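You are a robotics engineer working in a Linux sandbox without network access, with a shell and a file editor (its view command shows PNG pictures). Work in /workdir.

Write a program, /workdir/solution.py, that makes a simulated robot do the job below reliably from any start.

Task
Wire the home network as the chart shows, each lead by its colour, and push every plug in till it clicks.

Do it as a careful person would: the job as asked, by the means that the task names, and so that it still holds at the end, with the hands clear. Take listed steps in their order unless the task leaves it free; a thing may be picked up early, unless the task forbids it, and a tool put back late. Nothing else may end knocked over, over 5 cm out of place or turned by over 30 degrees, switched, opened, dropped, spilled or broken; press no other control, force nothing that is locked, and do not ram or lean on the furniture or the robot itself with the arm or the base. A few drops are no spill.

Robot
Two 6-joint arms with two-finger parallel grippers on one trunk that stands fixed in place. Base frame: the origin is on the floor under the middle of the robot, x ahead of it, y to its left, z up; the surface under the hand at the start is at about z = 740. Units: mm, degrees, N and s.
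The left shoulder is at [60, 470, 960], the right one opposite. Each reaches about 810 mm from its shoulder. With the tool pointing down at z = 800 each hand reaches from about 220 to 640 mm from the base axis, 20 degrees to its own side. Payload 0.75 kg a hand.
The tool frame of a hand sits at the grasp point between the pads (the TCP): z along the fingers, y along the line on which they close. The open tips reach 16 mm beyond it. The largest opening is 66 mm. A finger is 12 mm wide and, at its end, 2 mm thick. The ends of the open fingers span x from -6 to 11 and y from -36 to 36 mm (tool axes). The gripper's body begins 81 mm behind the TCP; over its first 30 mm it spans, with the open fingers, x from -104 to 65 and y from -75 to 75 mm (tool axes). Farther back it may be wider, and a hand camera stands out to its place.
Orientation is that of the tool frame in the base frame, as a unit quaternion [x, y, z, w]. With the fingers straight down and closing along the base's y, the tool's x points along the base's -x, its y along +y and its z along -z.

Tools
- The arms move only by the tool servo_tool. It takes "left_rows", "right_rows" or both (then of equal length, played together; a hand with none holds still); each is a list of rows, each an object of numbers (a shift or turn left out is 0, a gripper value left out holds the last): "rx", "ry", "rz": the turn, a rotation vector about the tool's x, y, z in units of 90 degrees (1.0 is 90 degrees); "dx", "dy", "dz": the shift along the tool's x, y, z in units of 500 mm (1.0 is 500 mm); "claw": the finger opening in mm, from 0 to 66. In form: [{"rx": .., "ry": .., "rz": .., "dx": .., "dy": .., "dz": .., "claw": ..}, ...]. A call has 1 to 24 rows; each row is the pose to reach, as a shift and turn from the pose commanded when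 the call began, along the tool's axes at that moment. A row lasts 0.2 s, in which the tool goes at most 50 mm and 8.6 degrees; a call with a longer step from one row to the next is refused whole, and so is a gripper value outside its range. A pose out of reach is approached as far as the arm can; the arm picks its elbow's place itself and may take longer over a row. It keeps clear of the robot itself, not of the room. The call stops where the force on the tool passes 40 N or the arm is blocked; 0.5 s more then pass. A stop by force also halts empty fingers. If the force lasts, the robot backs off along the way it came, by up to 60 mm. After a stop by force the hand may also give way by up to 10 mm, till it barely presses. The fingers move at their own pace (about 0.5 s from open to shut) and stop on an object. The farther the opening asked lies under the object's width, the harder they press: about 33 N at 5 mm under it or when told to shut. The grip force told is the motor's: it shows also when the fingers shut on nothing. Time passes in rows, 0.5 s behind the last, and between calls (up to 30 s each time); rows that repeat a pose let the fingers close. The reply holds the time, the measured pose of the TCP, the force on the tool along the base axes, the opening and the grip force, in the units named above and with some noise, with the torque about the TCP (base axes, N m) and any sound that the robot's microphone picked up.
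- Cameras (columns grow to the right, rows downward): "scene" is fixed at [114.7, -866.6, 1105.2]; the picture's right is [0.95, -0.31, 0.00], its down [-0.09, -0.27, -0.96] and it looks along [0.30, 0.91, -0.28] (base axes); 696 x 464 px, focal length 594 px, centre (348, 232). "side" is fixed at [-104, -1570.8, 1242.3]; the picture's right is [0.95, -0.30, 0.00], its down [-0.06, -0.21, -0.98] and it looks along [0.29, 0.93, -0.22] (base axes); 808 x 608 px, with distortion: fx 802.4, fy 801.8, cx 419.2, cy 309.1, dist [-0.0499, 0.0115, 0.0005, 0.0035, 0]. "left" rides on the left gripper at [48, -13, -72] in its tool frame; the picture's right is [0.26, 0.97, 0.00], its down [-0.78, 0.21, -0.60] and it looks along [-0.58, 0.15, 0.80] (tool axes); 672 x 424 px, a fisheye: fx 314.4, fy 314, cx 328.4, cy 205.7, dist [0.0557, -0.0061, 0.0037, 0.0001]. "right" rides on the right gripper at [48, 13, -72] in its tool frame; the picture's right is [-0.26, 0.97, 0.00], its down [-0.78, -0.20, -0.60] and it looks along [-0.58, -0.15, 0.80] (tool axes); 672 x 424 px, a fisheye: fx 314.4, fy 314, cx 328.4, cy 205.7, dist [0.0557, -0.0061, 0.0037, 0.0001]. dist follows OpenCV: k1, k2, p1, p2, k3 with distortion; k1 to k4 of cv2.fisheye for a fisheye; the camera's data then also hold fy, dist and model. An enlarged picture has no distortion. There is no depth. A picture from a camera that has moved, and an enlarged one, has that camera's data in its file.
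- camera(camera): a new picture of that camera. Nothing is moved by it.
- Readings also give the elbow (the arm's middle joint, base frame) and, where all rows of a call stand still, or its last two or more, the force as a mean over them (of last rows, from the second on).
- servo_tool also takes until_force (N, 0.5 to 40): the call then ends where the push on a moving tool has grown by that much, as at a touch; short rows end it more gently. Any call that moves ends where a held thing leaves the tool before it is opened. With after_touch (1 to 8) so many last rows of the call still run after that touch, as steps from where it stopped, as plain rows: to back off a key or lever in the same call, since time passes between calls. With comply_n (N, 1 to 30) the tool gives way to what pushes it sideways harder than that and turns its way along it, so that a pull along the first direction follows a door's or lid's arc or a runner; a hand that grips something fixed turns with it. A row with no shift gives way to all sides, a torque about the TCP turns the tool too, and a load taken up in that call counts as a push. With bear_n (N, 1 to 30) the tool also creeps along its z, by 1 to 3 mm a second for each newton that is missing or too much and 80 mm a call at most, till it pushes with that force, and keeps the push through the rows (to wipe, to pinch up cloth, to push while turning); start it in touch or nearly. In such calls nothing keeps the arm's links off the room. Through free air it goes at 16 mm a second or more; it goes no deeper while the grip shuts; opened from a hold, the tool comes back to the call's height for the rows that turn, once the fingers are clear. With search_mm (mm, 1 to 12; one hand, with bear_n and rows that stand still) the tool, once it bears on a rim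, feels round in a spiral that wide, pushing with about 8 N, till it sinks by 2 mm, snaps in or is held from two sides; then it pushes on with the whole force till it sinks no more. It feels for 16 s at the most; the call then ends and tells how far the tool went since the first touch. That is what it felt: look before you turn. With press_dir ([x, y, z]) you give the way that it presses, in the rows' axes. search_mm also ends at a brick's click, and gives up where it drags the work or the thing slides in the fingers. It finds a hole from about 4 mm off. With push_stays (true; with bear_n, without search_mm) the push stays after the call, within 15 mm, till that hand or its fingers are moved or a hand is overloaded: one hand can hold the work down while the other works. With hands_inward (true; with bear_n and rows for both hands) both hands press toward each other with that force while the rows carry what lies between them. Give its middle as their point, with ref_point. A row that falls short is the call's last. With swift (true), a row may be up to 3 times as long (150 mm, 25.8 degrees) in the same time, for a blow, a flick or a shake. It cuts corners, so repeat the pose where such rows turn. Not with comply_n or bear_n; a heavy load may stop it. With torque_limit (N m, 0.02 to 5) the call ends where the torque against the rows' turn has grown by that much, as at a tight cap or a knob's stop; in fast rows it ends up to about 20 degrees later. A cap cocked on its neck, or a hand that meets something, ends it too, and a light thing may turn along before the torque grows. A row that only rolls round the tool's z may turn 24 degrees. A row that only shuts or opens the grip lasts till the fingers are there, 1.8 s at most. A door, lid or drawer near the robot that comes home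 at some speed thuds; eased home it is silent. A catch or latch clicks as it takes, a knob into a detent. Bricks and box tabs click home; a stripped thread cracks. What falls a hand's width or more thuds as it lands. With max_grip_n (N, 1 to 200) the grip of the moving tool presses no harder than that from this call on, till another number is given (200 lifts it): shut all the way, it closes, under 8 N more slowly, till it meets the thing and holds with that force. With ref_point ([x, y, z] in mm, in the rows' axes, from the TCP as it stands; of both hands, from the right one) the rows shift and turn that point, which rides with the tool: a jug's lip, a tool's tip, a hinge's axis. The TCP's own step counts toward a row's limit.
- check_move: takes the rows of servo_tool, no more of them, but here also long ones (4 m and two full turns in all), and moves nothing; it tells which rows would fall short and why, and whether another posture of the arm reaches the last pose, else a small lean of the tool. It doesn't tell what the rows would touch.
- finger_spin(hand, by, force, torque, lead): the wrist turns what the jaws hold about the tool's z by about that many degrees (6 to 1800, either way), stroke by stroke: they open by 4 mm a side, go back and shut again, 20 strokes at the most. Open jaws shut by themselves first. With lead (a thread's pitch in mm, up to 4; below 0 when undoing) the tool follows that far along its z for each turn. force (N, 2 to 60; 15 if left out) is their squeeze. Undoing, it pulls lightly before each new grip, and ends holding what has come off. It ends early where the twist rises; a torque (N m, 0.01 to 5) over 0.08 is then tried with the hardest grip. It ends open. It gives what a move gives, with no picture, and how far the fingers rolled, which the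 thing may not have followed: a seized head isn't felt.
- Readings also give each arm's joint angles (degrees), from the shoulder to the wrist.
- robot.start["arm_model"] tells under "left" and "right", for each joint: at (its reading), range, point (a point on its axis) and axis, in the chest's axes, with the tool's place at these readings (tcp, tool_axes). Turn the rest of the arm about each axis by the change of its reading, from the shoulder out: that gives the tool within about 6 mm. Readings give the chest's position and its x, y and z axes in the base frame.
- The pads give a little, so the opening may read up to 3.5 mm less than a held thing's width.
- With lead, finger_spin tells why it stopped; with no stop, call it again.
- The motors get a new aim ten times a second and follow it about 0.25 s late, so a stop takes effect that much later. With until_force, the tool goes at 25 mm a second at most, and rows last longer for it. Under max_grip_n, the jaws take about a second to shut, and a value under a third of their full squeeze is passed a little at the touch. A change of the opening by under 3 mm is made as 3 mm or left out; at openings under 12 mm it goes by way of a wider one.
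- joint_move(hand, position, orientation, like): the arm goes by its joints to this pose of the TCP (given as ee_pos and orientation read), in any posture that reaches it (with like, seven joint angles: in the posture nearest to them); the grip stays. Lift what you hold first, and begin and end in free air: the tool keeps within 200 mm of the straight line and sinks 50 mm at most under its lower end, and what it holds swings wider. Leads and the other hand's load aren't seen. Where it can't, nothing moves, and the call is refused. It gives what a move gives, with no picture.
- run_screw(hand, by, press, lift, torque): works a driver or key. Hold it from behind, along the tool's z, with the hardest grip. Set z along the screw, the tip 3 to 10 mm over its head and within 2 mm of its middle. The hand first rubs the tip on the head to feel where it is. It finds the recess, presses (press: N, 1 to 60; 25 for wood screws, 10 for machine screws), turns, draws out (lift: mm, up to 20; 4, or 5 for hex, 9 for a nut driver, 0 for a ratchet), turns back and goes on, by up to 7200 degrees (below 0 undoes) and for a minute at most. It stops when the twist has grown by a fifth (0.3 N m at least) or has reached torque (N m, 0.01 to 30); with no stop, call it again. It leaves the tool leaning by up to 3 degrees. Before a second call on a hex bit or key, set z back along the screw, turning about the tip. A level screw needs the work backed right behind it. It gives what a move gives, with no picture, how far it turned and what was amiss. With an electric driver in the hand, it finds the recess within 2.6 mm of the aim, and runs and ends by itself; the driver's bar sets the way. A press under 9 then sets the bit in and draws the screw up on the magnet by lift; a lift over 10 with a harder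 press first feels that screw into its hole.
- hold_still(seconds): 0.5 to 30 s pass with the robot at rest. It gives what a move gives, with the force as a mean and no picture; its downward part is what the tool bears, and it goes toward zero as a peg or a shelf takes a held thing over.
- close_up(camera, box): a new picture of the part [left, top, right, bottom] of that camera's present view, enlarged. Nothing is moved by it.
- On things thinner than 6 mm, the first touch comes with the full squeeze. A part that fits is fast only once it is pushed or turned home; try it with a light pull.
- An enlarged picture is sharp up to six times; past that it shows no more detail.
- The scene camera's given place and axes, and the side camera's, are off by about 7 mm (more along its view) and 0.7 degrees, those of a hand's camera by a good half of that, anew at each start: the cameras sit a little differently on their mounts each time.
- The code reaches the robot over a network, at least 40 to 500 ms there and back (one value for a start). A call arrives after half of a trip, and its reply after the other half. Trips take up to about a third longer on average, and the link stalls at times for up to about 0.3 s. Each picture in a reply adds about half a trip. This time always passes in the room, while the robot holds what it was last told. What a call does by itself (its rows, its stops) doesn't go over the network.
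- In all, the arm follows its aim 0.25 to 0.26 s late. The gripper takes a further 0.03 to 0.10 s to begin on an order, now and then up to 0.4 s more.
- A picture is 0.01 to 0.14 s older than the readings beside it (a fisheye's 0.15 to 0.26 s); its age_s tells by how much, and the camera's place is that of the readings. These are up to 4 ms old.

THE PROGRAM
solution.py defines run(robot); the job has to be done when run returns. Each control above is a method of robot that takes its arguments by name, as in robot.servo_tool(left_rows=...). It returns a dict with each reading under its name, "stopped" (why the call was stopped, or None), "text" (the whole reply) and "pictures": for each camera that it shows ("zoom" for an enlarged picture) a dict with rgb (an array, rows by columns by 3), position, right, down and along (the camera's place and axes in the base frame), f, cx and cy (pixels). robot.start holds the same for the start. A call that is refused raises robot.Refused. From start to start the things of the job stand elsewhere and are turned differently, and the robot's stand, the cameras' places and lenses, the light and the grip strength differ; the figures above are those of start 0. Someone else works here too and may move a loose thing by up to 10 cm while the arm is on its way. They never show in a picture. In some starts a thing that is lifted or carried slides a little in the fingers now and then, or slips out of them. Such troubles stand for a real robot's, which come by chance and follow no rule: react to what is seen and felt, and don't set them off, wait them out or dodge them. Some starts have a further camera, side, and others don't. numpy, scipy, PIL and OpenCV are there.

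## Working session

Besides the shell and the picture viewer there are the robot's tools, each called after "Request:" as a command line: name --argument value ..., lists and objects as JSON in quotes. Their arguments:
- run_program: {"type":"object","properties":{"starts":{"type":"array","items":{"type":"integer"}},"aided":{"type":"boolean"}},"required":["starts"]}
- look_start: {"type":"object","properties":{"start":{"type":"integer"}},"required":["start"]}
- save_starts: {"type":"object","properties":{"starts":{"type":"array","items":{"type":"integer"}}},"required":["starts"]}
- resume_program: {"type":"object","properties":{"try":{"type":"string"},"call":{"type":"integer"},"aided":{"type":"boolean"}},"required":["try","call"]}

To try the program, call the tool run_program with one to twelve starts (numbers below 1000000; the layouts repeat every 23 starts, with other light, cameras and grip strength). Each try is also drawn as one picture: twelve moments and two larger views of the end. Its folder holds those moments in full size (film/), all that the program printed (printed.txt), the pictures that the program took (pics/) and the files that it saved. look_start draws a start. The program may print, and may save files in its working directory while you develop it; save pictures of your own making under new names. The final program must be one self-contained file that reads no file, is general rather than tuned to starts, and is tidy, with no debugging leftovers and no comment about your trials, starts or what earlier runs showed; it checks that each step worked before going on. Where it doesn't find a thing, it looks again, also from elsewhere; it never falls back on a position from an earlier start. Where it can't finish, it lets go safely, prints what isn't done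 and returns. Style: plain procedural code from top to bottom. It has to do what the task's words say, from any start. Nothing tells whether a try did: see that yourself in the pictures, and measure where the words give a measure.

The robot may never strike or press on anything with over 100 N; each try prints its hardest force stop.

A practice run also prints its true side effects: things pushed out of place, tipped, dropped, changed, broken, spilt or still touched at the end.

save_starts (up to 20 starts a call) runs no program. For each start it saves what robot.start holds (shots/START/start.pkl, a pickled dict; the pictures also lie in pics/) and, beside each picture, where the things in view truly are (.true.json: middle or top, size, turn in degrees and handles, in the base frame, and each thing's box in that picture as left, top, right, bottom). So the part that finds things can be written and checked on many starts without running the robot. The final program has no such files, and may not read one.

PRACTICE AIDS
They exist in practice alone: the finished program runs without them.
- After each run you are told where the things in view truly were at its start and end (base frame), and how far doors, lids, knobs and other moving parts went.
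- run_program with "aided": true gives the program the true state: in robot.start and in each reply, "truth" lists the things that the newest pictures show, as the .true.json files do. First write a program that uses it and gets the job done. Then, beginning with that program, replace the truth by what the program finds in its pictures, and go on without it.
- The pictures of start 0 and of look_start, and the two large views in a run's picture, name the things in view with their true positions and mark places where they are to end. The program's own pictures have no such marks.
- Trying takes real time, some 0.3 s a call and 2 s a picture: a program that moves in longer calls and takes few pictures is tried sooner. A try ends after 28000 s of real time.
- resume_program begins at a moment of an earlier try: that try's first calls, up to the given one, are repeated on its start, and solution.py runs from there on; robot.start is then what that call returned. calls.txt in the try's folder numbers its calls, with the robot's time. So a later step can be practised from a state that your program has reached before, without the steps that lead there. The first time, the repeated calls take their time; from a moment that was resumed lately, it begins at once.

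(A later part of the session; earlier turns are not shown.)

```bash
cd /workdir && ls && wc -l src/*.py dev/*.py && cat build.sh && cat src/a_geom.py src/b_finger.py
```

```text
__pycache__
build.sh
dev
pics
runs
shots
solution.py
src
start0
viz
  133 src/a_geom.py
   61 src/b_finger.py
  184 src/c_row.py
   21 src/d_colour.py
  162 src/e_plug.py
  174 src/f_arm.py
  231 src/g_work.py
  174 src/h_plan.py
   38 dev/base.py
   43 dev/cam.py
   80 dev/debug.py
   27 dev/e1.py
   13 dev/e2.py
   24 dev/e3.py
   47 dev/edge.py
   25 dev/errmodel.py
   85 dev/exp.py
   68 dev/fingerba.py
   10 dev/kin.py
   14 dev/mont.py
    9 dev/plot.py
   21 dev/plugba.py
   98 dev/row.py
   81 dev/rowba.py
   81 dev/rowba2.py
    6 dev/show.py
   18 dev/t_coarse.py
   12 dev/tlib.py
 1940 total
#!/bin/sh
cd /workdir; cat src/[a-z]_*.py > solution.py
[ "$1" = final ] || cat dev/debug.py >> solution.py
python3 -m py_compile solution.py
import cv2
import numpy as np
from scipy.ndimage import gaussian_filter1d
from scipy.spatial.transform import Rotation

X, Y, Z = np.eye(3)
DOWN = np.diag([-1.0, 1.0, -1.0])


def unit(v):
    v = np.asarray(v, float)
    return v / np.maximum(np.linalg.norm(v, axis=-1, keepdims=True), 1e-9)


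def turn(degrees):
    return Rotation.from_rotvec(degrees, degrees=True).as_matrix()


def angles(R):
    return Rotation.from_matrix(R).as_rotvec(degrees=True)


def orthonormal(R):
    u, _, vt = np.linalg.svd(R)
    return u @ vt


def tool_axes(pitch, yaw=0.0):
    """Fingers straight down, swung forward by pitch, then turned about the vertical by yaw."""
    return turn(Z * yaw) @ turn(-Y * pitch) @ DOWN


def shifted(pose, x):
    """A pose (axes, place) after a shift x[:3] and a turn x[3:] about its own origin."""
    return turn(x[3:]) @ pose[0], pose[1] + x[:3]


def chain(a, b):
    return a[0] @ b[0], a[0] @ b[1] + a[1]


def inverse(a):
    return a[0].T, -a[0].T @ a[1]


def jacobian(f, x, eps=1e-3):
    r = f(x)
    return r, np.stack([(f(x + eps * e) - r) / eps for e in np.eye(len(x))], -1)


def least_squares(f, x, rounds):
    for _ in range(rounds):
        r, J = jacobian(f, x)
        x = x - np.linalg.solve(J.T @ J + 1e-6 * np.eye(len(x)), J.T @ r)
    return x


def pixels(pic, Q):
    """Pixels of points given in the camera's own axes."""
    x, y, z = Q[..., 0], Q[..., 1], Q[..., 2]
    if pic.get("model") == "fisheye":
        r = np.hypot(x, y) + 1e-9
        t = np.arctan2(r, z)
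        s = t * np.polyval(list(pic["dist"][::-1]) + [1], t * t) / r
    else:
        s = 1 / np.maximum(z, 1e-3)
    return np.stack([pic["f"] * x * s + pic["cx"] - 0.5, pic.get("fy", pic["f"]) * y * s + pic["cy"] - 0.5], -1)


def project(pic, pose, P):
    return pixels(pic, (np.asarray(P, float) - pose[1]) @ pose[0])


def rays(pic, uv):
    """Unit rays of pixels, in the camera's own axes."""
    a = (uv[..., 0] + 0.5 - pic["cx"]) / pic["f"]
    b = (uv[..., 1] + 0.5 - pic["cy"]) / pic.get("fy", pic["f"])
    if pic.get("model") != "fisheye":
        return unit(np.stack([a, b, np.ones_like(a)], -1))
    r = np.hypot(a, b) + 1e-9
    t = r
    for _ in range(12):
        t = r / np.polyval(list(pic["dist"][::-1]) + [1], t * t)
    return np.stack([a / r * np.sin(t), b / r * np.sin(t), np.cos(t)], -1)


def sample(img, uv, mode=cv2.INTER_LINEAR, outside=None):
    m = uv.reshape(-1, uv.shape[-2], 2).astype(np.float32)
    border = cv2.BORDER_REPLICATE if outside is None else cv2.BORDER_CONSTANT
    out = cv2.remap(img, m[..., 0], m[..., 1], mode, borderMode=border, borderValue=outside or 0)
    return out.reshape(uv.shape[:-1] + img.shape[2:])


def find_edges(img, uv, normal, polarity, reach, blur=1.0):
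    """Offset along each normal to the best edge within reach, and its strength."""
    s = np.arange(-reach - 3, reach + 3.01, 0.5)
    along = np.c_[-normal[:, 1], normal[:, 0]]
    line = uv[:, None] + s[None, :, None] * normal[:, None]
    profile = sum(sample(img, line + k * along[:, None]) for k in (-1, 0, 1)) / 3
    g = gaussian_filter1d(profile, 2 * blur, axis=1, order=1) * 2
    polarity = np.broadcast_to(polarity, len(uv))[:, None]
    if g.ndim == 3:
        g = np.sqrt((g ** 2).mean(2)) * (g.mean(2) * polarity >= 0)
    else:
        g = np.where(polarity == 0, abs(g), g * polarity)
    peak = (g >= np.roll(g, 1, 1)) & (g > np.roll(g, -1, 1)) & (abs(s) <= reach)
    score = np.where(peak, g * np.exp(-0.5 * (s / reach) ** 2), 0)
    k = np.clip(score.argmax(1), 1, len(s) - 2)
    i = np.arange(len(k))
    a, b, c = g[i, k - 1], g[i, k], g[i, k + 1]
    offset = s[k] + 0.5 * np.clip(0.5 * (a - c) / np.minimum(a - 2 * b + c, -1e-6), -1, 1)
    return offset, np.where(score[i, k] > 0, b, 0)


def fill_hull(mask, pic, Q):
    """Paint the outline of the convex body with corners Q (camera axes) into mask."""
    d = unit(Q)
    mid = unit(d.mean(0))
    e1 = unit(np.cross(mid, Y))
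    flat = np.c_[d @ e1, d @ np.cross(mid, e1)] / np.maximum(d @ mid, 0.05)[:, None]
    hull = Q[cv2.convexHull(flat.astype(np.float32), returnPoints=False)[:, 0]]
    f = np.linspace(0, 1, 8)[None, :, None]
    ring = (hull[:, None] * (1 - f) + np.roll(hull, -1, 0)[:, None] * f).reshape(-1, 3)
    if pic.get("model") != "fisheye":
        ring[:, 2] = np.maximum(ring[:, 2], 2)
    cv2.fillPoly(mask, [np.round(np.clip(pixels(pic, ring), -9000, 9000)).astype(np.int32)], 1)


def grow(mask, radius):
    k = 2 * int(round(radius)) + 1
    return cv2.dilate(mask.astype(np.uint8), cv2.getStructuringElement(cv2.MORPH_ELLIPSE, (k, k))) > 0


# Outline of a finger in the tool frame (y from its inner face): from, to, samples, side of the picture it faces.
FINGER_EDGES = [((9.7, 4.39, 11), (16.85, 20.2, -25), 16, 1),
                ((6.4, -0.07, 16.2), (1.4, -0.07, 16.2), 5, -1),
                ((-3.5, 0.61, 9), (-21.55, 5.66, -40), 16, -1)]
FINGER_PARTS = [[(8.7, 0, 16.3), (8.7, 2.2, 16.3), (-0.9, 0, 16.3), (-0.9, 2.2, 16.3), (-29, 7.6, -60),
                 (19, 4, -38), (19.5, 26, -38), (-29, 30, -60)],
                [(19, 3, -38), (19, 30, -38), (26, 5, -47), (26, 32, -47), (27, 32, -57), (27, 6, -57),
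                 (22, 32, -72), (20, 6, -72), (-29, 7.6, -60), (-29, 8, -72), (-29, 32, -72)]]


def given_pose(pic):
    axes = np.array([pic["right"], pic["down"], pic["along"]], float).T
    return orthonormal(axes), np.array(pic["position"], float)


def finger_outline(pic, mount, gap):
    places, normals = [], []
    for side in (-1, 1):
        for a, b, count, facing in FINGER_EDGES:
            P = np.linspace(a, b, count)
            P[:, 1] = side * (P[:, 1] + gap / 2)
            uv = project(pic, mount, P)
            d = unit(project(pic, mount, P + 0.5 * unit(P[-1] - P[0])) - uv)
            places.append(uv)
            normals.append(np.c_[d[:, 1], -d[:, 0]] * facing * side)
    return np.vstack(places), np.vstack(normals)


def calibrate_mount(pic, mount, gap):
    """The camera's true place on the hand, from the outline of the fingers."""
    img = 100 * np.log(cv2.cvtColor(pic["rgb"], cv2.COLOR_RGB2GRAY).astype(np.float32) + 40)
    x = np.zeros(6)
    for reach in (30, 15, 6, 3, 2):
        uv, n = finger_outline(pic, shifted(mount, x), gap)
        offset, strength = find_edges(img, uv, n, 1, reach)
        found = uv + n * offset[:, None]

        def miss(x):
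            return ((finger_outline(pic, shifted(mount, x), gap)[0] - found) * n).sum(1) / max(reach / 6, 0.3)

        for _ in range(4):
            w = (strength > 8) / np.sqrt(1 + miss(x) ** 2)
            x = least_squares(lambda x: np.r_[miss(x) * w, x / [3, 3, 4, 0.3, 0.3, 0.3]], x, 1)
    return shifted(mount, x)


def finger_mask(pic, mount, gap, margin=3):
    """Where the picture shows the hand's own fingers, or nothing at all."""
    mask = np.zeros(pic["rgb"].shape[:2], np.uint8)
    for side in (-1, 1):
        for part in FINGER_PARTS:
            P = np.array(part, float)
            P[:, 1] = side * (P[:, 1] + gap / 2)
            fill_hull(mask, pic, (P - mount[1]) @ mount[0])
    mask = grow(mask, margin * pic["f"] / 314)
    if pic.get("model") == "fisheye":
        v, u = np.mgrid[:mask.shape[0], :mask.shape[1]]
        mask |= np.hypot(u - pic["cx"], v - pic["cy"]) > 1.18 * pic["f"]
    return mask
```

```bash
cd /workdir && cat src/c_row.py src/d_colour.py src/e_plug.py
```

```text
# The row of devices. Its frame is the frame of the whole job: x = 0 on the fronts, y = 0 in the middle of the
# router, z = 0 on the table.
SOCKET_NAMES = ["modem LINE", "modem LAN", "router WAN", "router 1", "router 2", "router 3",
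                "backup drive", "phone adapter", "doorbell hub"]
SOCKET_Z = 33.0
SOCKETS = np.array([[0, y, SOCKET_Z] for y in (240, 180, 75, 25, -25, -75, -180, -285, -385)])
ON_DARK_CASE = np.array([0, 0, 1, 1, 1, 1, 1, 0, 0], bool)
CASES = [(325, 395, 56), (145, 275, 61.6), (-110, 110, 61.6), (-222.5, -137.5, 76.7), (-325, -245, 61.6),
         (-425, -345, 61.6)]
CASE_FRONT, CASE_BACK, CASE_BOTTOM, CASE_ROUNDING = 0.5, 85.0, 12.4, 3.2


def socket_marks(pic, pose, mask):
    """Dark holes in lighter frames, seen on the plane of the fronts."""
    y, z = np.arange(620, -620, -1.0), np.arange(150, -80, -1.0)
    uv = project(pic, pose, np.stack(np.broadcast_arrays(0.0, y[None], z[:, None]), -1))
    grey = cv2.cvtColor(pic["rgb"], cv2.COLOR_RGB2GRAY).astype(np.float32)
    img = np.log(sample(grey, uv) + 25)
    seen = sample((~mask).astype(np.uint8), uv, cv2.INTER_NEAREST, 0)

    def mean(w, h, right=0, down=0):
        return np.roll(cv2.blur(img, (w, h)), (-down, -right), (0, 1))

    frame = np.array([mean(3, 9, -9), mean(3, 9, 9), mean(13, 3, 0, -7), mean(13, 3, 0, 7)])
    collar = np.array([mean(5, 9, -7), mean(5, 9, 7), mean(9, 3, 0, -6), mean(9, 3, 0, 6)])
    score = np.maximum(frame.min(0) - mean(9, 5) - 0.5 * np.ptp(frame, axis=0),
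                       collar.min(0) - mean(3, 3) - np.ptp(collar, axis=0))
    score *= cv2.erode(seen, np.ones((15, 19), np.uint8), borderValue=0)
    i, j = np.nonzero((score == cv2.dilate(score, np.ones((15, 15), np.uint8))) & (score > 0.12))
    best = np.argsort(-score[i, j])[:14]
    i, j = i[best], j[best]
    dark = np.minimum(mean(3, 9, -15), mean(3, 9, 15))[i, j] - frame.mean(0)[i, j] < -0.15
    return np.c_[y[j], z[i]], uv[i, j], score[i, j], dark


def match_sockets(pic, pose, mask, doubt):
    """The few camera poses that best explain the socket marks."""
    yz, uv, score, dark = socket_marks(pic, pose, mask)
    fits = dark[:, None] == ON_DARK_CASE[None]

    def expected(x):
        return project(pic, shifted(pose, x), SOCKETS)

    matches = []
    for mark, socket in zip(*np.nonzero(fits)):
        if abs(yz[mark, 0] - SOCKETS[socket, 1]) > 3 * doubt[1] + 70 or abs(yz[mark, 1] - SOCKET_Z) > 85:
            continue
        marks, sockets, x = [mark], [socket], np.zeros(6)
        x[1] = SOCKETS[socket, 1] - yz[mark, 0]

        def miss(x):
            return np.r_[(expected(x)[sockets] - uv[marks]).ravel() / 1.5, x / doubt]

        while True:
            x = least_squares(miss, x, 3)
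            u, J = jacobian(expected, x)
            known = np.diag(doubt ** -2) + np.einsum("kia,kib->ab", J[sockets], J[sockets]) / 1.5 ** 2
            spread = J @ np.linalg.inv(known) @ J.transpose(0, 2, 1) + 4 * np.eye(2)
            d = uv[:, None] - u[None]
            far = np.einsum("aki,kij,akj->ak", d, np.linalg.inv(spread), d)
            far[~fits] = far[marks] = far[:, sockets] = 99
            if far.min() > 9:
                break
            a, k = np.unravel_index(far.argmin(), far.shape)
            marks.append(a)
            sockets.append(k)
        total = (20 * np.minimum(score[marks], 0.5) + 4).sum() - (miss(x) ** 2).sum()
        matches.append((total, x))
    best = []
    for total, x in sorted(matches, key=lambda m: -m[0]):
        if total > 0 and len(best) < 3 and all(np.linalg.norm(x[:3] - other[:3]) > 8 for other in best):
            best.append(x)
    return [shifted(pose, x) for x in best]


def row_edges(eye, filled):
    """Samples on the row's visible edges: place, direction, outward normal, polarity, weight, spread."""
    out = []

    def add(a, b, count, normal, polarity, weight, spread, rounding=0.0):
        P, t = np.linspace(a, b, count), unit(np.subtract(b, a))
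        n = np.tile(normal, (count, 1))
        if rounding:
            n = unit(np.cross(t, P - eye))
            n *= np.sign(n @ normal)[:, None]
        out.append(np.c_[P + rounding * n, np.tile(t, (count, 1)), n, np.tile([polarity, weight, spread], (count, 1))])

    for k, (_, y, z) in enumerate(SOCKETS):
        rings = [(11.15, 9.15, -1, 1.0) if ON_DARK_CASE[k] else (11.15, 9.15, 1, 0.7)]
        if k > 0 and k not in filled:
            rings.append((6.5, 4.5, 1, 1.0))
        for w, h, polarity, weight in rings:
            for s in (-1, 1):
                if k not in filled or s > 0:
                    add((0, y - w + 2, z + s * h), (0, y + w - 2, z + s * h), 5, s * Z, polarity, weight, 0.3)
                if k not in filled:
                    add((0, y + s * w, z - h + 2), (0, y + s * w, z + h - 2), 4, s * Y, polarity, weight, 0.3)
    r, m = CASE_ROUNDING, 7
    front, back, bottom = CASE_FRONT + r, CASE_BACK - r, CASE_BOTTOM
    for y0, y1, top in CASES:
        count = int((y1 - y0) / 13)
        add((front, y0 + m, bottom + r), (front, y1 - m, bottom + r), count, -X - Z, 0, 0.3, 0.5, r)
        if eye[2] > top + 8:
            add((back, y0 + m, top - r), (back, y1 - m, top - r), count, X + Z, 0, 0.6, 0.5, r)
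        for y, s in ((y0 + r, -1), (y1 - r, 1)):
            beside = (eye[1] - y) * s
            if beside < -2:
                add((front, y, bottom + m), (front, y, top - m), 5, s * Y - X, 0, 0.6, 0.5, r)
                if eye[2] > top + 8:
                    add((m, y, top - r), (back - m, y, top - r), 6, s * Y + Z, 0, 0.6, 0.5, r)
            if beside > 28:
                add((back, y, bottom + m), (back, y, top - m), 4, s * Y + X, 0, 0.6, 0.5, r)
    E = np.vstack(out)
    d = E[:, :3] - eye
    for y0, y1, top in CASES:
        a, b = ([2, y0 + 2, 14] - eye) / d, ([CASE_BACK - 2, y1 - 2, top - 2] - eye) / d
        enter, leave = np.minimum(a, b).max(1), np.maximum(a, b).min(1)
        E[(enter < leave) & (enter < 0.97), 10] = 0
    E = E[E[:, 10] > 0]
    return E[:, :3], E[:, 3:6], E[:, 6:9], E[:, 9], E[:, 10], E[:, 11]


def in_view(mask, uv, border=4):
    h, w = mask.shape
    u, v = np.round(uv).astype(int).T
    ok = (u > border) & (u < w - 1 - border) & (v > border) & (v < h - 1 - border)
    ok[ok] = ~mask[v[ok], u[ok]]
    return ok


def fit_row(shots, pose, prior, doubt, filled, reaches):
    """Refine a camera pose on the row's edges in its shots (picture, mask).

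    Gives the pose, the number of edge samples that fit and their share.
    """
    hits, share = 0, 0.0
    for reach in reaches:
        P, T, N, polarity, weight, spread = row_edges(pose[1], filled)
        samples = []
        for pic, mask in shots:
            zoom = pic["f"] / 314
            uv = project(pic, pose, P)
            t = unit(project(pic, pose, P + 0.2 * T) - uv)
            n = np.c_[t[:, 1], -t[:, 0]]
            scale = ((project(pic, pose, P + 0.2 * N) - uv) * n).sum(1) / 0.2
            n *= np.sign(scale)[:, None]
            ok = in_view(mask, uv) & ((P - pose[1]) @ pose[0][:, 2] > 10) & ((abs(scale) > 0.6) | (polarity == 0))
            if ok.sum() < 4:
                continue
            offset, strength = find_edges(pic["rgb"].astype(np.float32), uv[ok], n[ok], polarity[ok],
                                          reach * zoom, 0.8 * zoom ** 0.5)
            near = np.clip(200 / np.linalg.norm(P[ok] - pose[1], axis=1), 0, 1)
            trust = weight[ok] * near * np.clip(strength / 6, 0, 1) * (strength > 2)
            samples.append((pic, P[ok], n[ok], uv[ok] + n[ok] * offset[:, None], trust, spread[ok] * zoom ** 0.6))
        if sum(len(s[1]) for s in samples) < 12:
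            return pose, 0, 0.0
        trust = np.concatenate([s[4] for s in samples])

        def miss(x):
            return np.concatenate([((project(pic, shifted(pose, x), Q) - found) * n).sum(1) / width
                                   for pic, Q, n, found, _, width in samples]) / max(1, reach / 2)

        def stray(x):
            R, p = shifted(pose, x)
            return np.r_[p - prior[1], angles(R @ prior[0].T)] / doubt

        x = np.zeros(6)
        for _ in range(3):
            w = 0.5 * trust / np.sqrt(1 + miss(x) ** 2)
            x = least_squares(lambda x: np.r_[miss(x) * w, stray(x)], x, 1)
        good = (abs(miss(x)) < 2.2) & (trust > 0)
        hits, share = int(good.sum()), float(good.mean())
        pose = shifted(pose, x)
    return pose, hits, share


def locate(shots, prior, doubt, filled):
    """The camera's pose in the row's frame: the best of the guesses, each refined on the edges."""
    guesses = [prior] + match_sockets(shots[0][0], prior, shots[0][1], doubt)
    fits = [fit_row(shots[:1], guess, prior, doubt, filled, (8, 5, 3, 2)) for guess in guesses]
    best = max(fits, key=lambda fit: fit[1] * fit[2])
    return fit_row(shots, best[0], prior, doubt, filled, (2, 1.5))


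COLOURS = ["white", "yellow", "blue", "green", "red"]


def lead_strengths(rgb, table):
    """For each lead colour a picture that is near 0 on the table and near 1 on that lead; and the brightness."""
    img = rgb.astype(np.float32)
    wood = img[table & (img[..., 0] > img[..., 1]) & (img[..., 1] > 1.08 * img[..., 2])]
    if len(wood) < 500:
        wood = img[table] if table.any() else img.reshape(-1, 3)
    wood = np.median(wood[wood[:, 1] >= np.median(wood[:, 1])], axis=0) + 1
    r, g, b = np.moveaxis(img / wood, 2, 0)
    headroom = float(np.clip((255 / wood[2] - 1) / 0.9, 0.22, 1))
    gain = 1 / max(headroom, 0.6)
    lead = {"white": np.minimum(b - r, 2.5 * (r - 0.42 * b)) / (0.55 * headroom),
            "yellow": (np.minimum(r, g) - b) * gain / 0.8,
            "blue": np.minimum(b - 1.6 * r, 1.6 * (b - g)) * gain / 1.1 + 0.15,
            "green": np.minimum(g - r, 2.0 * (g - b)) * gain / 0.65,
            "red": (r - np.maximum(g, b)) * gain / 0.7}
    return lead, np.maximum(np.maximum(r, g), b)


# A plug in its own frame: x toward the nose, z up.
BODY_BACK, BODY_FRONT, BODY_HALF, BODY_ROUNDING = -14.0, 12.0, 7.5, 2.0
BOOT_END, BOOT_RADII = -24.0, (4.75, 3.0)
NOSE_TIP = 24.0


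def plug_outline(eye):
    """Samples on the outline of body and boot as seen from eye: place, direction and outward normal."""
    r = BODY_ROUNDING
    half = np.array([(BODY_FRONT - BODY_BACK) / 2, BODY_HALF, BODY_HALF]) - r
    middle = X * (BODY_FRONT + BODY_BACK) / 2
    out = []
    for t, a, b in ((X, Y, Z), (Y, Z, X), (Z, X, Y)):
        length = half @ t - 0.5
        for u, v in ((a, b), (-a, b), (a, -b), (-a, -b)):
            centre = middle + half * (u + v)
            n = unit(np.cross(t, centre - eye))
            n *= np.sign(n @ (u + v))
            if min(n @ u, n @ v) > -0.03:
                s = np.linspace(-length, length, int(length) + 1)[:, None]
                out.append(np.c_[centre + r * n + s * t, np.tile(np.r_[t, n], (len(s), 1))])
    slope = (BOOT_RADII[0] - BOOT_RADII[1]) / (BODY_BACK - BOOT_END)
    lean = slope * (eye[0] - BODY_BACK + BOOT_RADII[0] / slope) / np.hypot(eye[1], eye[2])
    if abs(lean) < 0.95:
        for side in (-1, 1):
            phi = np.arctan2(eye[2], eye[1]) + side * np.arccos(lean)
            n = np.array([0, np.cos(phi), np.sin(phi)])
            P = np.linspace(X * BODY_BACK + BOOT_RADII[0] * n, X * BOOT_END + BOOT_RADII[1] * n, 9)[1:-1]
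            out.append(np.c_[P, np.tile(np.r_[unit(P[0] - P[-1]), unit(n - slope * X)], (len(P), 1))])
    E = np.vstack(out)
    E = E[~meets_plug(eye, E[:, :3] + 0.8 * E[:, 6:])]
    return E[:, :3], E[:, 3:6], E[:, 6:]


def meets_plug(eye, P):
    """Whether the sight lines from eye through the points P meet the body, the boot or the lead's first bit."""
    d = P - eye
    d[abs(d) < 1e-6] = 1e-6
    half = BODY_HALF - 0.4 * BODY_ROUNDING
    a, b = ([BODY_BACK + 0.5, -half, -half] - eye) / d, ([BODY_FRONT - 0.5, half, half] - eye) / d
    hit = np.minimum(a, b).max(1) < np.maximum(a, b).min(1)
    x = np.linspace(BODY_BACK, BOOT_END - 20, 32)
    radius = np.interp(x, [BOOT_END - 1, BOOT_END, BODY_BACK], [2.5, BOOT_RADII[1], BOOT_RADII[0]])
    across = np.linalg.norm(np.cross((x[:, None] * X - eye)[None], unit(d)[:, None]), axis=2)
    return hit | (across < radius).any(1)


def fit_plug(views, colour, plug, prior, doubt, reaches):
    """Refine a plug's pose on its outline in the views. Gives the pose and the share of the outline that fits.

    The doubt about the prior is given along and about the prior's own axes, the reaches in mm.
    """
    share = 0.0
    for reach in reaches:
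        samples = []
        for view in views:
            pic, camera = view["pic"], view["camera"]
            local = chain(inverse(plug), camera)
            P, T, N = plug_outline(local[1])
            uv = project(pic, local, P)
            t = unit(project(pic, local, P + 0.2 * T) - uv)
            n = np.c_[t[:, 1], -t[:, 0]]
            scale = ((project(pic, local, P + 0.2 * N) - uv) * n).sum(1) / 0.2
            n *= np.sign(scale)[:, None]
            scale = float(np.median(abs(scale)))
            ok = in_view(view["mask"], uv)
            if ok.sum() < 8:
                continue
            P, uv, n = P[ok], uv[ok], n[ok]
            blur = max(0.8, 0.25 * scale)
            offset, strength = find_edges(view["hue"][colour], uv, n, -1, max(reach * scale, 1.5), blur)
            strength = np.clip((strength * np.hypot(blur, 1.2) - 0.04) / 0.08, 0, 1)
            samples.append((pic, camera, P, n, uv + n * offset[:, None], strength, scale))
        if not samples:
            return plug, 0.0
        spread = np.concatenate([np.full(len(s[2]), max(reach / 5, 0.15, 0.3 / s[6])) for s in samples])
        strength = np.concatenate([s[5] for s in samples])

        def miss(x):
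            back = inverse(shifted(plug, x))
            return np.concatenate([((project(pic, chain(back, camera), P) - found) * n).sum(1) / scale
                                   for pic, camera, P, n, found, _, scale in samples]) / spread

        def stray(x):
            R, p = chain(inverse(prior), shifted(plug, x))
            return np.r_[p, angles(R)] / doubt

        x = np.zeros(6)
        for _ in range(3):
            w = 0.5 * strength / np.sqrt(1 + miss(x) ** 2)
            x = least_squares(lambda x: np.r_[miss(x) * w, stray(x)], x, 1)
        share = float((strength * (abs(miss(x)) < 2)).mean())
        plug = shifted(plug, x)
    return plug, share


def plug_score(view, colour, plug, shifts):
    """How well the plug, moved by each of the shifts, explains the lead's colour in the view."""
    R, p = plug
    P, _, N = plug_outline(R.T @ (view["camera"][1] - p))
    boot = np.linspace(X * (BODY_BACK - 4), X * (BOOT_END - 8), 6)
    nose = np.array([[x, y, 4.0] for x in (NOSE_TIP - 2, NOSE_TIP + 3) for y in (-3, 0, 3)])
    points = np.vstack([P - 1.6 * N, P + 1.6 * N, boot, nose]) @ R.T + p
    uv = project(view["pic"], view["camera"], points[None] + shifts[:, None])
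    value = sample(view["presence"][colour], uv, outside=0.4)
    k = len(P)
    return (value[:, :k].mean(1) - value[:, k:2 * k].mean(1)
            + 0.25 * (value[:, 2 * k:-len(nose)].mean(1) - value[:, -len(nose):].mean(1)))


def make_view(pic, camera, mask, table):
    """A picture with its camera's pose and the lead colours found in it."""
    lead, brightness = lead_strengths(pic["rgb"], table & ~mask)
    zoom = pic["f"] / 314
    soft = {c: cv2.GaussianBlur(lead[c], (0, 0), 0.7 * zoom ** 0.5) for c in COLOURS}
    coloured = {c: soft[c] > 0.35 for c in COLOURS[1:]}
    soft["white"][grow(coloured["blue"] | coloured["green"], 2 * zoom ** 0.5)] = 0
    presence = {}
    for c in COLOURS:
        unknown = mask | np.any([m for k, m in coloured.items() if k != c], axis=0)
        presence[c] = np.where(unknown, np.float32(0.4), np.clip((soft[c] - 0.15) / 0.5, 0, 1))
    hue = {c: lead[c] * (2.0 if c in ("white", "blue") else 1.3) / (brightness + 0.15) for c in COLOURS}
    return {"pic": pic, "camera": camera, "mask": mask, "hue": hue, "soft": soft, "presence": presence}


def table_pixels(pic, camera):
    """The pixels that look onto the table in front of the row."""
    h, w = pic["rgb"].shape[:2]
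    d = rays(pic, np.stack(np.meshgrid(np.arange(0, w, 4.0), np.arange(0, h, 4.0)), -1)) @ camera[0].T
    P = camera[1] - d * (camera[1][2] / np.minimum(d[..., 2:], -1e-3))
    on = (P[..., 0] > -235) & (P[..., 0] < -15) & (abs(P[..., 1]) < 600)
    return cv2.resize(on.astype(np.uint8), (w, h), interpolation=cv2.INTER_NEAREST) > 0


def find_plugs(view, colour):
    """The plugs of a colour that lie on the table in this view, best first: pose and score."""
    pic, camera = view["pic"], view["camera"]
    x, y = np.arange(-330.0, -14.0), np.round(camera[1][1]) + np.arange(-400.0, 400.0)
    grid = np.stack(np.broadcast_arrays(x[:, None], y[None], BODY_HALF), -1)
    uv = project(pic, camera, grid)
    top = sample(np.where(view["mask"], 0, np.clip(view["soft"][colour], 0, 0.7) / 0.7), uv, outside=0)
    top[np.linalg.norm(grid - camera[1], axis=2) > min(2.6 * camera[1][2], 420) + 40] = 0
    blob = cv2.GaussianBlur(top, (0, 0), 4.5)
    thick = blob - 0.7 * cv2.GaussianBlur(top, (0, 0), 14)
    i, j = np.nonzero((thick == cv2.dilate(thick, np.ones((13, 13), np.uint8))) & (blob > 0.45) & (thick > 0.25))
    shifts = np.array([[a, b, 0] for a in np.arange(-7.5, 8, 1.5) for b in np.arange(-7.5, 8, 1.5)])
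    found = []
    for k in np.argsort(-thick[i, j])[:6]:
        best = (-1, None)
        for yaw in range(0, 360, 10):
            plug = (turn(Z * yaw), grid[i[k], j[k]])
            score = plug_score(view, colour, plug, shifts)
            if score.max() > best[0]:
                best = (score.max(), (plug[0], plug[1] + shifts[score.argmax()]))
        plug, share = fit_plug([view], colour, best[1], best[1], np.array([5, 5, 0.7, 2, 2, 15]), (2.5, 1.5, 1.0))
        found.append({"colour": colour, "pose": plug, "share": share,
                      "score": float(plug_score(view, colour, plug, np.zeros((1, 3)))[0])})
    found.sort(key=lambda f: -f["score"])
    return [f for k, f in enumerate(found)
            if all(np.linalg.norm(f["pose"][1] - g["pose"][1]) > 12 for g in found[:k])]
```

```bash
cd /workdir && cat src/f_arm.py src/g_work.py
```

```text
TABLE_HEIGHT = 740.0
CARRY_HEIGHT = 80.0
FREE_HEIGHT = 120.0


def note(hand, reply):
    name = hand["name"]
    hand["read"] = (Rotation.from_quat(reply[name + "_orientation"]).as_matrix(), np.array(reply[name + "_ee_pos"], float))
    hand["gap"] = reply[name + "_finger_gap"]
    hand["force"] = np.array(reply[name + "_force"], float)


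def make_hand(robot, name):
    """What is known of one arm. Its readings give the tool's pose in the row's frame by a turn and a shift."""
    model = robot.start["arm_model"][name]
    chest = np.array(robot.start["chest position"], float)
    shoulder, elbow, wrist, tcp = (np.array(p, float) for p in (*(model["point"][k] for k in (1, 3, 5)), model["tcp"]))
    hand = {"robot": robot, "name": name, "side": 1 if name == "left" else -1, "shoulder": chest + shoulder,
            "links": np.linalg.norm([elbow - shoulder, wrist - elbow, tcp - wrist], axis=1),
            "turn": np.eye(3), "shift": np.array([-500.0, 0, -TABLE_HEIGHT]), "held": None}
    note(hand, robot.start)
    pic = robot.start["pictures"][name]
    hand["mount"] = calibrate_mount(pic, chain(inverse(hand["read"]), given_pose(pic)), hand["gap"])
    return hand


def tool_pose(hand):
    return hand["turn"] @ hand["read"][0], hand["read"][1] + hand["shift"]


def from_base(hand, place, pitch):
    """A tool pose that is given in the base frame, in the row's frame."""
    return hand["turn"] @ tool_axes(pitch), np.array(place, float) + hand["shift"]


def strain(hand, pose):
    """How awkward a tool pose is for the arm; infinite where it is out of reach."""
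    R, p = hand["turn"].T @ pose[0], pose[1] - hand["shift"]
    upper, fore, last = hand["links"]
    span = p - last * R[:, 2] - hand["shoulder"]
    length = np.linalg.norm(span)
    slack = upper + fore - length
    if slack < 14 or length < 150 or span[0] < 40:
        return np.inf
    side = unit(np.cross(Z, span))
    dip = np.degrees(np.arccos((fore ** 2 + length ** 2 - upper ** 2) / (2 * fore * length)))
    forearm = turn(side * dip) @ span / length
    M = np.c_[np.cross(side, forearm), side, forearm].T @ R
    roll, bend, spin = np.degrees([np.arctan2(M[1, 2], M[0, 2]), np.arccos(M[2, 2]), np.arctan2(M[2, 1], -M[2, 0])])
    if abs(spin) > 163 or abs(roll) > 135 or bend > 115:
        return np.inf
    return (max(0, 55 - slack) / 25) ** 2 + (max(0, 24 - bend) / 12) ** 2 + (max(0, abs(roll) - 70) / 30) ** 2


def send(hand, rows, **options):
    reply = hand["robot"].servo_tool(**{hand["name"] + "_rows": rows}, **options)
    note(hand, reply)
    return reply


def nudge(hand, shift, spin=(0, 0, 0), pace=30.0, **options):
    """Shift and turn the tool, both given in the row's axes. Gives the last reply."""
    shift, spin = np.array(shift, float), np.array(spin, float)
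    count = int(max(1, np.ceil(np.linalg.norm(shift) / pace), np.ceil(np.linalg.norm(spin) / 6)))
    parts = int(np.ceil(count / 23))
    count = int(np.ceil(count / parts))
    for _ in range(parts):
        R = tool_pose(hand)[0]
        whole = np.r_[R.T @ shift / 500, R.T @ spin / 90] / parts
        rows = [dict(zip(("dx", "dy", "dz", "rx", "ry", "rz"), (whole * k / count).tolist())) for k in range(1, count + 1)]
        reply = send(hand, rows + rows[-1:], **options)
        if reply["stopped"]:
            break
    return reply


def go(hand, pose, within, tries=4, **options):
    """Bring the tool to a pose, making up for the joints' give. False where the move was stopped."""
    for k in range(tries):
        R, p = tool_pose(hand)
        shift, spin = pose[1] - p, angles(pose[0] @ R.T)
        if np.linalg.norm(spin) < max(1.0, within / 3):
            if np.linalg.norm(shift) < within:
                break
            spin = spin * (k == 0)
        if nudge(hand, shift, spin, **options)["stopped"]:
            return False
    return True


def travel(hand, pose, height, within=6.0, pace=40.0):
    """Go to a pose without sinking under height on the way there."""
    R, p = tool_pose(hand)
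    if p[2] < height - 12 and not go(hand, (R, np.r_[p[:2], height]), 12, 2, pace=min(pace, 20)):
        return False
    if pose[1][2] < height - 12 and not go(hand, (pose[0], np.r_[pose[1][:2], height]), 12, 2, pace=pace):
        return False
    return go(hand, pose, within, 3, pace=pace)


def set_fingers(hand, opening):
    send(hand, [{"claw": float(opening)}] * 3)


def take_picture(hand, around=None, size=200):
    """A picture of the hand's camera, or an enlarged one around a point of the row's frame."""
    if around is None:
        hand["lens"] = hand["robot"].camera(camera=hand["name"])["pictures"][hand["name"]]
        return hand["lens"]
    h, w = hand["lens"]["rgb"].shape[:2]
    uv = project(hand["lens"], chain(tool_pose(hand), hand["mount"]), around)
    left, top = np.clip(uv - size / 2, 0, [w - size, h - size]).astype(int).tolist()
    return hand["robot"].close_up(camera=hand["name"], box=[left, top, left + size, top + size])["pictures"]["zoom"]


def hand_view(hand, pic):
    camera = chain(tool_pose(hand), hand["mount"])
    mask = finger_mask(pic, hand["mount"], hand["gap"] + 1.2 * (hand["gap"] < 18), 1.5)
    return make_view(pic, camera, mask, table_pixels(pic, camera))


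def row_mask(hand, pic):
    """What hides the row in a picture: the fingers, the held plug and whatever has a lead's colour."""
    mask = finger_mask(pic, hand["mount"], hand["gap"]).astype(np.uint8)
    rgb = cv2.blur(pic["rgb"], (3, 3)).astype(np.float32)
    mask |= (rgb.min(2) < 0.27 * rgb.max(2)) & (rgb.max(2) > 90)
    if hand["held"] is not None:
        R, p = chain(inverse(hand["mount"]), hand["held"])
        for x0, x1, half in ((BODY_BACK, BODY_FRONT, BODY_HALF), (0, NOSE_TIP, 5), (-60, 0, 4.5)):
            corners = np.array([[x, y, z] for x in (x0, x1) for y in (-half, half) for z in (-half, half)])
            fill_hull(mask, pic, corners @ R.T + p)
    return grow(mask, 1.5 * pic["f"] / 314)


def look(hand, filled, doubt=(5, 5, 5, 1.5, 1.5, 1.5), around=None, size=200, least=30):
    """Take a picture, and an enlarged one if asked, and correct the tool's pose on the row where that is seen."""
    pics = [take_picture(hand)]
    if around is not None:
        pics.append(take_picture(hand, around, size))
    prior = chain(tool_pose(hand), hand["mount"])
    camera, hits, share = locate([(pic, row_mask(hand, pic)) for pic in pics], prior, np.array(doubt, float), filled)
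    located = hits >= least and share > 0.6
    if located:
        R, p = chain(camera, inverse(hand["mount"]))
        hand["turn"], hand["shift"] = R @ hand["read"][0].T, p - hand["read"][1]
    return pics, located


def park(hand):
    """Open fingers, high up on the hand's own side."""
    travel(hand, from_base(hand, [290, 310 * hand["side"], 1000], 0), FREE_HEIGHT, 15, 45)
    if hand["gap"] < 60:
        set_fingers(hand, 66)


def find_row(hands):
    """Find where the row of devices stands, for each hand in turn."""
    doubt = (30, 90, 10, 3, 3, 3)
    for hand in hands:
        park(hand)
    for hand in hands:
        for x, y, z, pitch in ((340, 90, 900, 30), (320, 200, 920, 25), (300, 40, 950, 25), (360, 140, 860, 32)):
            travel(hand, from_base(hand, [x, y * hand["side"], z], pitch), FREE_HEIGHT, 12)
            located = look(hand, [], doubt, least=110)[1]
            if located:
                break
        park(hand)
        if not located:
            return False
        hands[-1]["shift"] = hand["shift"].copy()
        doubt = (12, 12, 10, 3, 3, 3)
    return True


PITCHES = (10, 16, 22, 28, 34, 40)
BEST_GRIP = {"along": -1.0, "tip": 1.5, "opening": 30.0}


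def heading(pose):
    return float(np.degrees(np.arctan2(pose[0][1, 0], pose[0][0, 0])))


def level(pose):
    return turn(Z * heading(pose)), np.r_[pose[1][:2], BODY_HALF]


def grip_pose(grip, pitch, backward=False):
    """The tool in the frame of a plug that it grips: the pads' middle at along, their lowest corner at tip."""
    s, c = np.sin(np.radians(pitch)), np.cos(np.radians(pitch))
    ahead = (11 * s - 3.9 * c) * (-1 if backward else 1)
    height = grip["tip"] - BODY_HALF + 16.2 * c + max(8.7 * s, -0.9 * s)
    return tool_axes(pitch, 180 * backward), np.array([grip["along"] - ahead, 0, height])


def hover_pose(tool):
    """Where the hand looks at a plug from before it goes down to this tool pose."""
    return tool[0], tool[1] + 55 * Z + 22 * unit(tool[0][:, 0] * [1, 1, 0])


def seated(socket):
    return np.eye(3), SOCKETS[socket] - BODY_FRONT * X


def crowding(views, plug, grip):
    """The share of the room that a grip needs which other leads and plugs take up."""
    inner = grip["opening"] / 2
    beside = [[x * (5.5 + 0.2 * (z - grip["tip"])), side * y, z - BODY_HALF]
              for side in (-1, 1) for x in np.linspace(-1, 1, 5) for z in (grip["tip"] + 3, 12, 17)
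              for y in np.linspace(BODY_HALF + 2.5, inner + 2 + 0.3 * z, 4)]
    above = [[x, y, BODY_HALF + 2] for x in np.linspace(-8, 8, 7) for y in (-5, 0, 5)]
    P = np.array(beside + above) + grip["along"] * X
    taken = np.full(len(P), np.inf)
    for view in views:
        local = chain(inverse(plug["pose"]), view["camera"])
        uv = project(view["pic"], local, P)
        others = np.max([sample(view["soft"][c], uv[None])[0] for c in COLOURS[1:] if c != plug["colour"]], axis=0)
        if plug["colour"] != "white":
            own = sample(view["soft"][plug["colour"]], uv[None])[0]
            inside = meets_plug(local[1], P - 2 * np.sign(P) * Y) | meets_plug(local[1], P)
            others = np.maximum(others, own * ~inside)
        seen = in_view(view["mask"], uv)
        taken[seen] = np.minimum(taken[seen], others[seen] > 0.35)
    return float(np.where(np.isinf(taken), 0.1, taken).mean())


def choose_grip(views, plug):
    """The grip that meets the least of other leads, and what it costs."""
    options = []
    for along, dislike in ((-1, 0), (2, 0.1), (-5, 0.2), (-9, 0.8), (7, 1.5), (-14, 2.2), (13, 2.5), (-18, 3.5)):
        for tip in (1.5, 5.5):
            for opening in (30.0, 22.0):
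                grip = {"along": float(along), "tip": tip, "opening": opening}
                options.append((25 * crowding(views, plug, grip) + dislike + 0.5 * (tip > 2) + 0.2 * (opening < 25), grip))
    return min(options, key=lambda option: option[0])


def pick_up(hand, plug, pitch, backward, filled):
    """Grip a plug and lift it. The plug's pose in the tool frame is then in hand["held"]."""
    colour, views = plug["colour"], plug["views"][:1]
    pose = plug["pose"]
    for _ in range(3):
        hover = hover_pose(chain(level(pose), grip_pose(BEST_GRIP, pitch, backward)))
        if not np.isfinite(strain(hand, hover)) or not travel(hand, hover, FREE_HEIGHT, 5):
            return False
        pics, _ = look(hand, filled, around=pose[1], size=150)
        wide, close = (hand_view(hand, pic) for pic in pics)
        near = [f for f in find_plugs(wide, colour) if is_plug(f) and np.linalg.norm(f["pose"][1] - pose[1]) < 45]
        if not near:
            return False
        found = min(near, key=lambda f: np.linalg.norm(f["pose"][1] - pose[1]))["pose"]
        moved = np.linalg.norm(found[1] - pose[1]) > 12 or abs(heading(chain(inverse(pose), found))) > 15
        pose = found
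        if not moved:
            break
        views = []
    pose = fit_plug([close], colour, pose, level(pose), np.array([5, 5, 1.5, 5, 4, 8]), (2.0, 1.2, 0.7, 0.7))[0]
    grip = choose_grip(views + [wide], {"colour": colour, "pose": pose})[1]
    rise = np.clip(pose[1][2] - BODY_HALF - 1, 0, None)
    R, p = chain((level(pose)[0], np.r_[pose[1][:2], BODY_HALF + rise]), grip_pose(grip, pitch, backward))
    if not np.isfinite(strain(hand, (R, p))):
        return False
    set_fingers(hand, grip["opening"])
    if not go(hand, (R, p + 22 * Z), 2.5, 3, pace=15):
        return False
    close = hand_view(hand, take_picture(hand, pose[1], 180))
    again, share = fit_plug([close], colour, pose, pose, np.array([2.5, 2.5, 0.7, 3, 2, 3]), (3.0, 1.5, 0.7, 0.7))
    if share < 0.35:
        return False
    p = p + (again[1] - pose[1]) * [1, 1, 0]
    if not (go(hand, (R, p + 9 * Z), 1.5, 3, pace=8) and go(hand, (R, p), 1.2, 3, pace=6)):
        return False
    expected = chain(inverse(tool_pose(hand)), again)
    set_fingers(hand, 0)
    if not 4 < hand["gap"] < 16.5:
        set_fingers(hand, grip["opening"])
        return False
    hand["held"] = square_in_fingers(expected)
    hand["colour"] = colour
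    out = level(pose)[0][:, 0] * (-25 if grip["along"] < -3 else 0)
    if nudge(hand, out + 12 * Z, pace=10)["stopped"] or nudge(hand, 50 * Z, pace=15)["stopped"]:
        return False
    return True


def square_in_fingers(held):
    """The nearest pose with the plug midway between the pads and its sides flat on them."""
    x = unit(held[0][:, 0] * [1, 0, 1])
    y = Y * np.sign(held[0][1, 1])
    return np.c_[x, y, np.cross(x, y)], held[1] * [1, 0, 1]


def measure_held(hand, pic):
    """Fit the held plug in an enlarged picture. True where its outline was found."""
    view = dict(hand_view(hand, pic), camera=hand["mount"])
    prior = square_in_fingers(hand["held"])
    doubt = np.array([1.5, 0.3, 1.5, 1, 4, 1])
    held, share = fit_plug([view], hand["colour"], prior, prior, doubt, (2.0, 1.0, 0.6, 0.6))
    if share < 0.7:
        for tilt, along in ((0, -4), (0, 4), (-12, 0), (12, 0), (-25, 0), (25, 0)):
            start = chain(prior, (turn(Y * tilt), X * along))
            other = fit_plug([view], hand["colour"], start, start, doubt * [3, 1, 2, 1, 3, 1], (3.0, 2.0, 1.0, 0.6, 0.6))
            if other[1] > share + 0.05:
                held, share = other
    if share > 0.5:
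        hand["held"] = held
    return share > 0.5


def held_pose(hand):
    return chain(tool_pose(hand), hand["held"])


def for_plug(hand, pose):
    """The tool pose that brings the held plug to a pose."""
    return chain(pose, inverse(hand["held"]))


def fit_to_insert(hand, socket):
    """Whether the plug is held well enough, and so that the fingers stay clear of the device."""
    R, p = inverse(hand["held"])
    corners = np.array([[-0.9, 0, 16.2], [8.7, 0, 16.2], [-8, 0, -4]]) @ R.T + p
    return (12.5 < hand["gap"] < 15.5 and -5 < corners[:, 0].max() < BODY_FRONT - 1 and corners[:, 2].min() < 0
            and np.isfinite(strain(hand, for_plug(hand, seated(socket)))))


def line_up(hand, socket):
    """Bring the nose just in front of the socket, in short steps that each take out the sideways error."""
    for gap in (8.0, 5.0, 2.5, 2.5, 2.5, 2.0, 2.0, 1.5, 1.5):
        R, p = held_pose(hand)
        error = SOCKETS[socket] - gap * X - (p + NOSE_TIP * R[:, 0])
        if gap < 3 and error[0] < 2 and np.linalg.norm(error[1:]) < 0.6:
            break
        if nudge(hand, error)["stopped"]:
            return False
    return True


def depth_in(hand):
    """How far the held plug's nose is behind the fronts of the devices."""
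    R, p = held_pose(hand)
    return float((p + NOSE_TIP * R[:, 0])[0])


def press(hand, force, **options):
    way = (tool_pose(hand)[0].T @ X).tolist()
    reply = send(hand, [{}] * 6, bear_n=force, press_dir=way, **options)
    return any(word in str(reply.get("heard", "")) for word in ("snap", "click"))


def push_home(hand, search):
    """Push the lined-up plug in, step by step harder, till it clicks."""
    if search and press(hand, 10, search_mm=3):
        return True
    for force in (8, 13, 18, 24, 30, 34):
        if press(hand, force, comply_n=3):
            return True
        if hand["gap"] < 10 or (force >= 13 and depth_in(hand) < 3.2) or depth_in(hand) < 1.5:
            return False
    return False


def insert(hand, socket, filled):
    """Carry the held plug to a socket and push it home. True once it has clicked."""
    def before(gap, above=0.0):
        return for_plug(hand, (np.eye(3), SOCKETS[socket] + [-NOSE_TIP - gap, 0, above]))

    if not travel(hand, before(45, 28), CARRY_HEIGHT, 5, 25):
        return False
    pics, _ = look(hand, filled, around=held_pose(hand)[1], size=170)
    if not (measure_held(hand, pics[1]) and fit_to_insert(hand, socket)):
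        return False
    for attempt in range(4):
        if not go(hand, before(14, 1), 1.5, 3, pace=12):
            return False
        between = (held_pose(hand)[1] + SOCKETS[socket]) / 2
        pics, _ = look(hand, filled, (2, 2, 2, 0.6, 0.6, 0.6), between, 200)
        measure_held(hand, pics[1])
        if not fit_to_insert(hand, socket):
            return False
        if not go(hand, before(11), 2.5, 2, pace=12) or not line_up(hand, socket):
            return False
        if push_home(hand, attempt > 1):
            return True
        if nudge(hand, -X * (max(depth_in(hand), 0) + 6), pace=6)["stopped"] or nudge(hand, [-18, 0, 10])["stopped"]:
            return False
    return False


def let_go(hand):
    """Open a little and draw the fingers back along themselves."""
    set_fingers(hand, 25)
    hand["held"] = None
    nudge(hand, 45 * unit(Z - tool_pose(hand)[0][:, 2]) + 15 * Z, pace=15)


def put_down(hand, spot):
    """Lay the held plug on the table at a pose."""
    R, p = for_plug(hand, spot)
    lowest = min((R @ [x, 0, 16.2])[2] for x in (-0.9, 8.7)) + p[2]
    p = p + Z * max(1.0, 2.0 - lowest)
    if travel(hand, (R, p + 25 * Z), CARRY_HEIGHT, 5, 25):
        go(hand, (R, p), 2.0, 3, pace=10)
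    let_go(hand)
```

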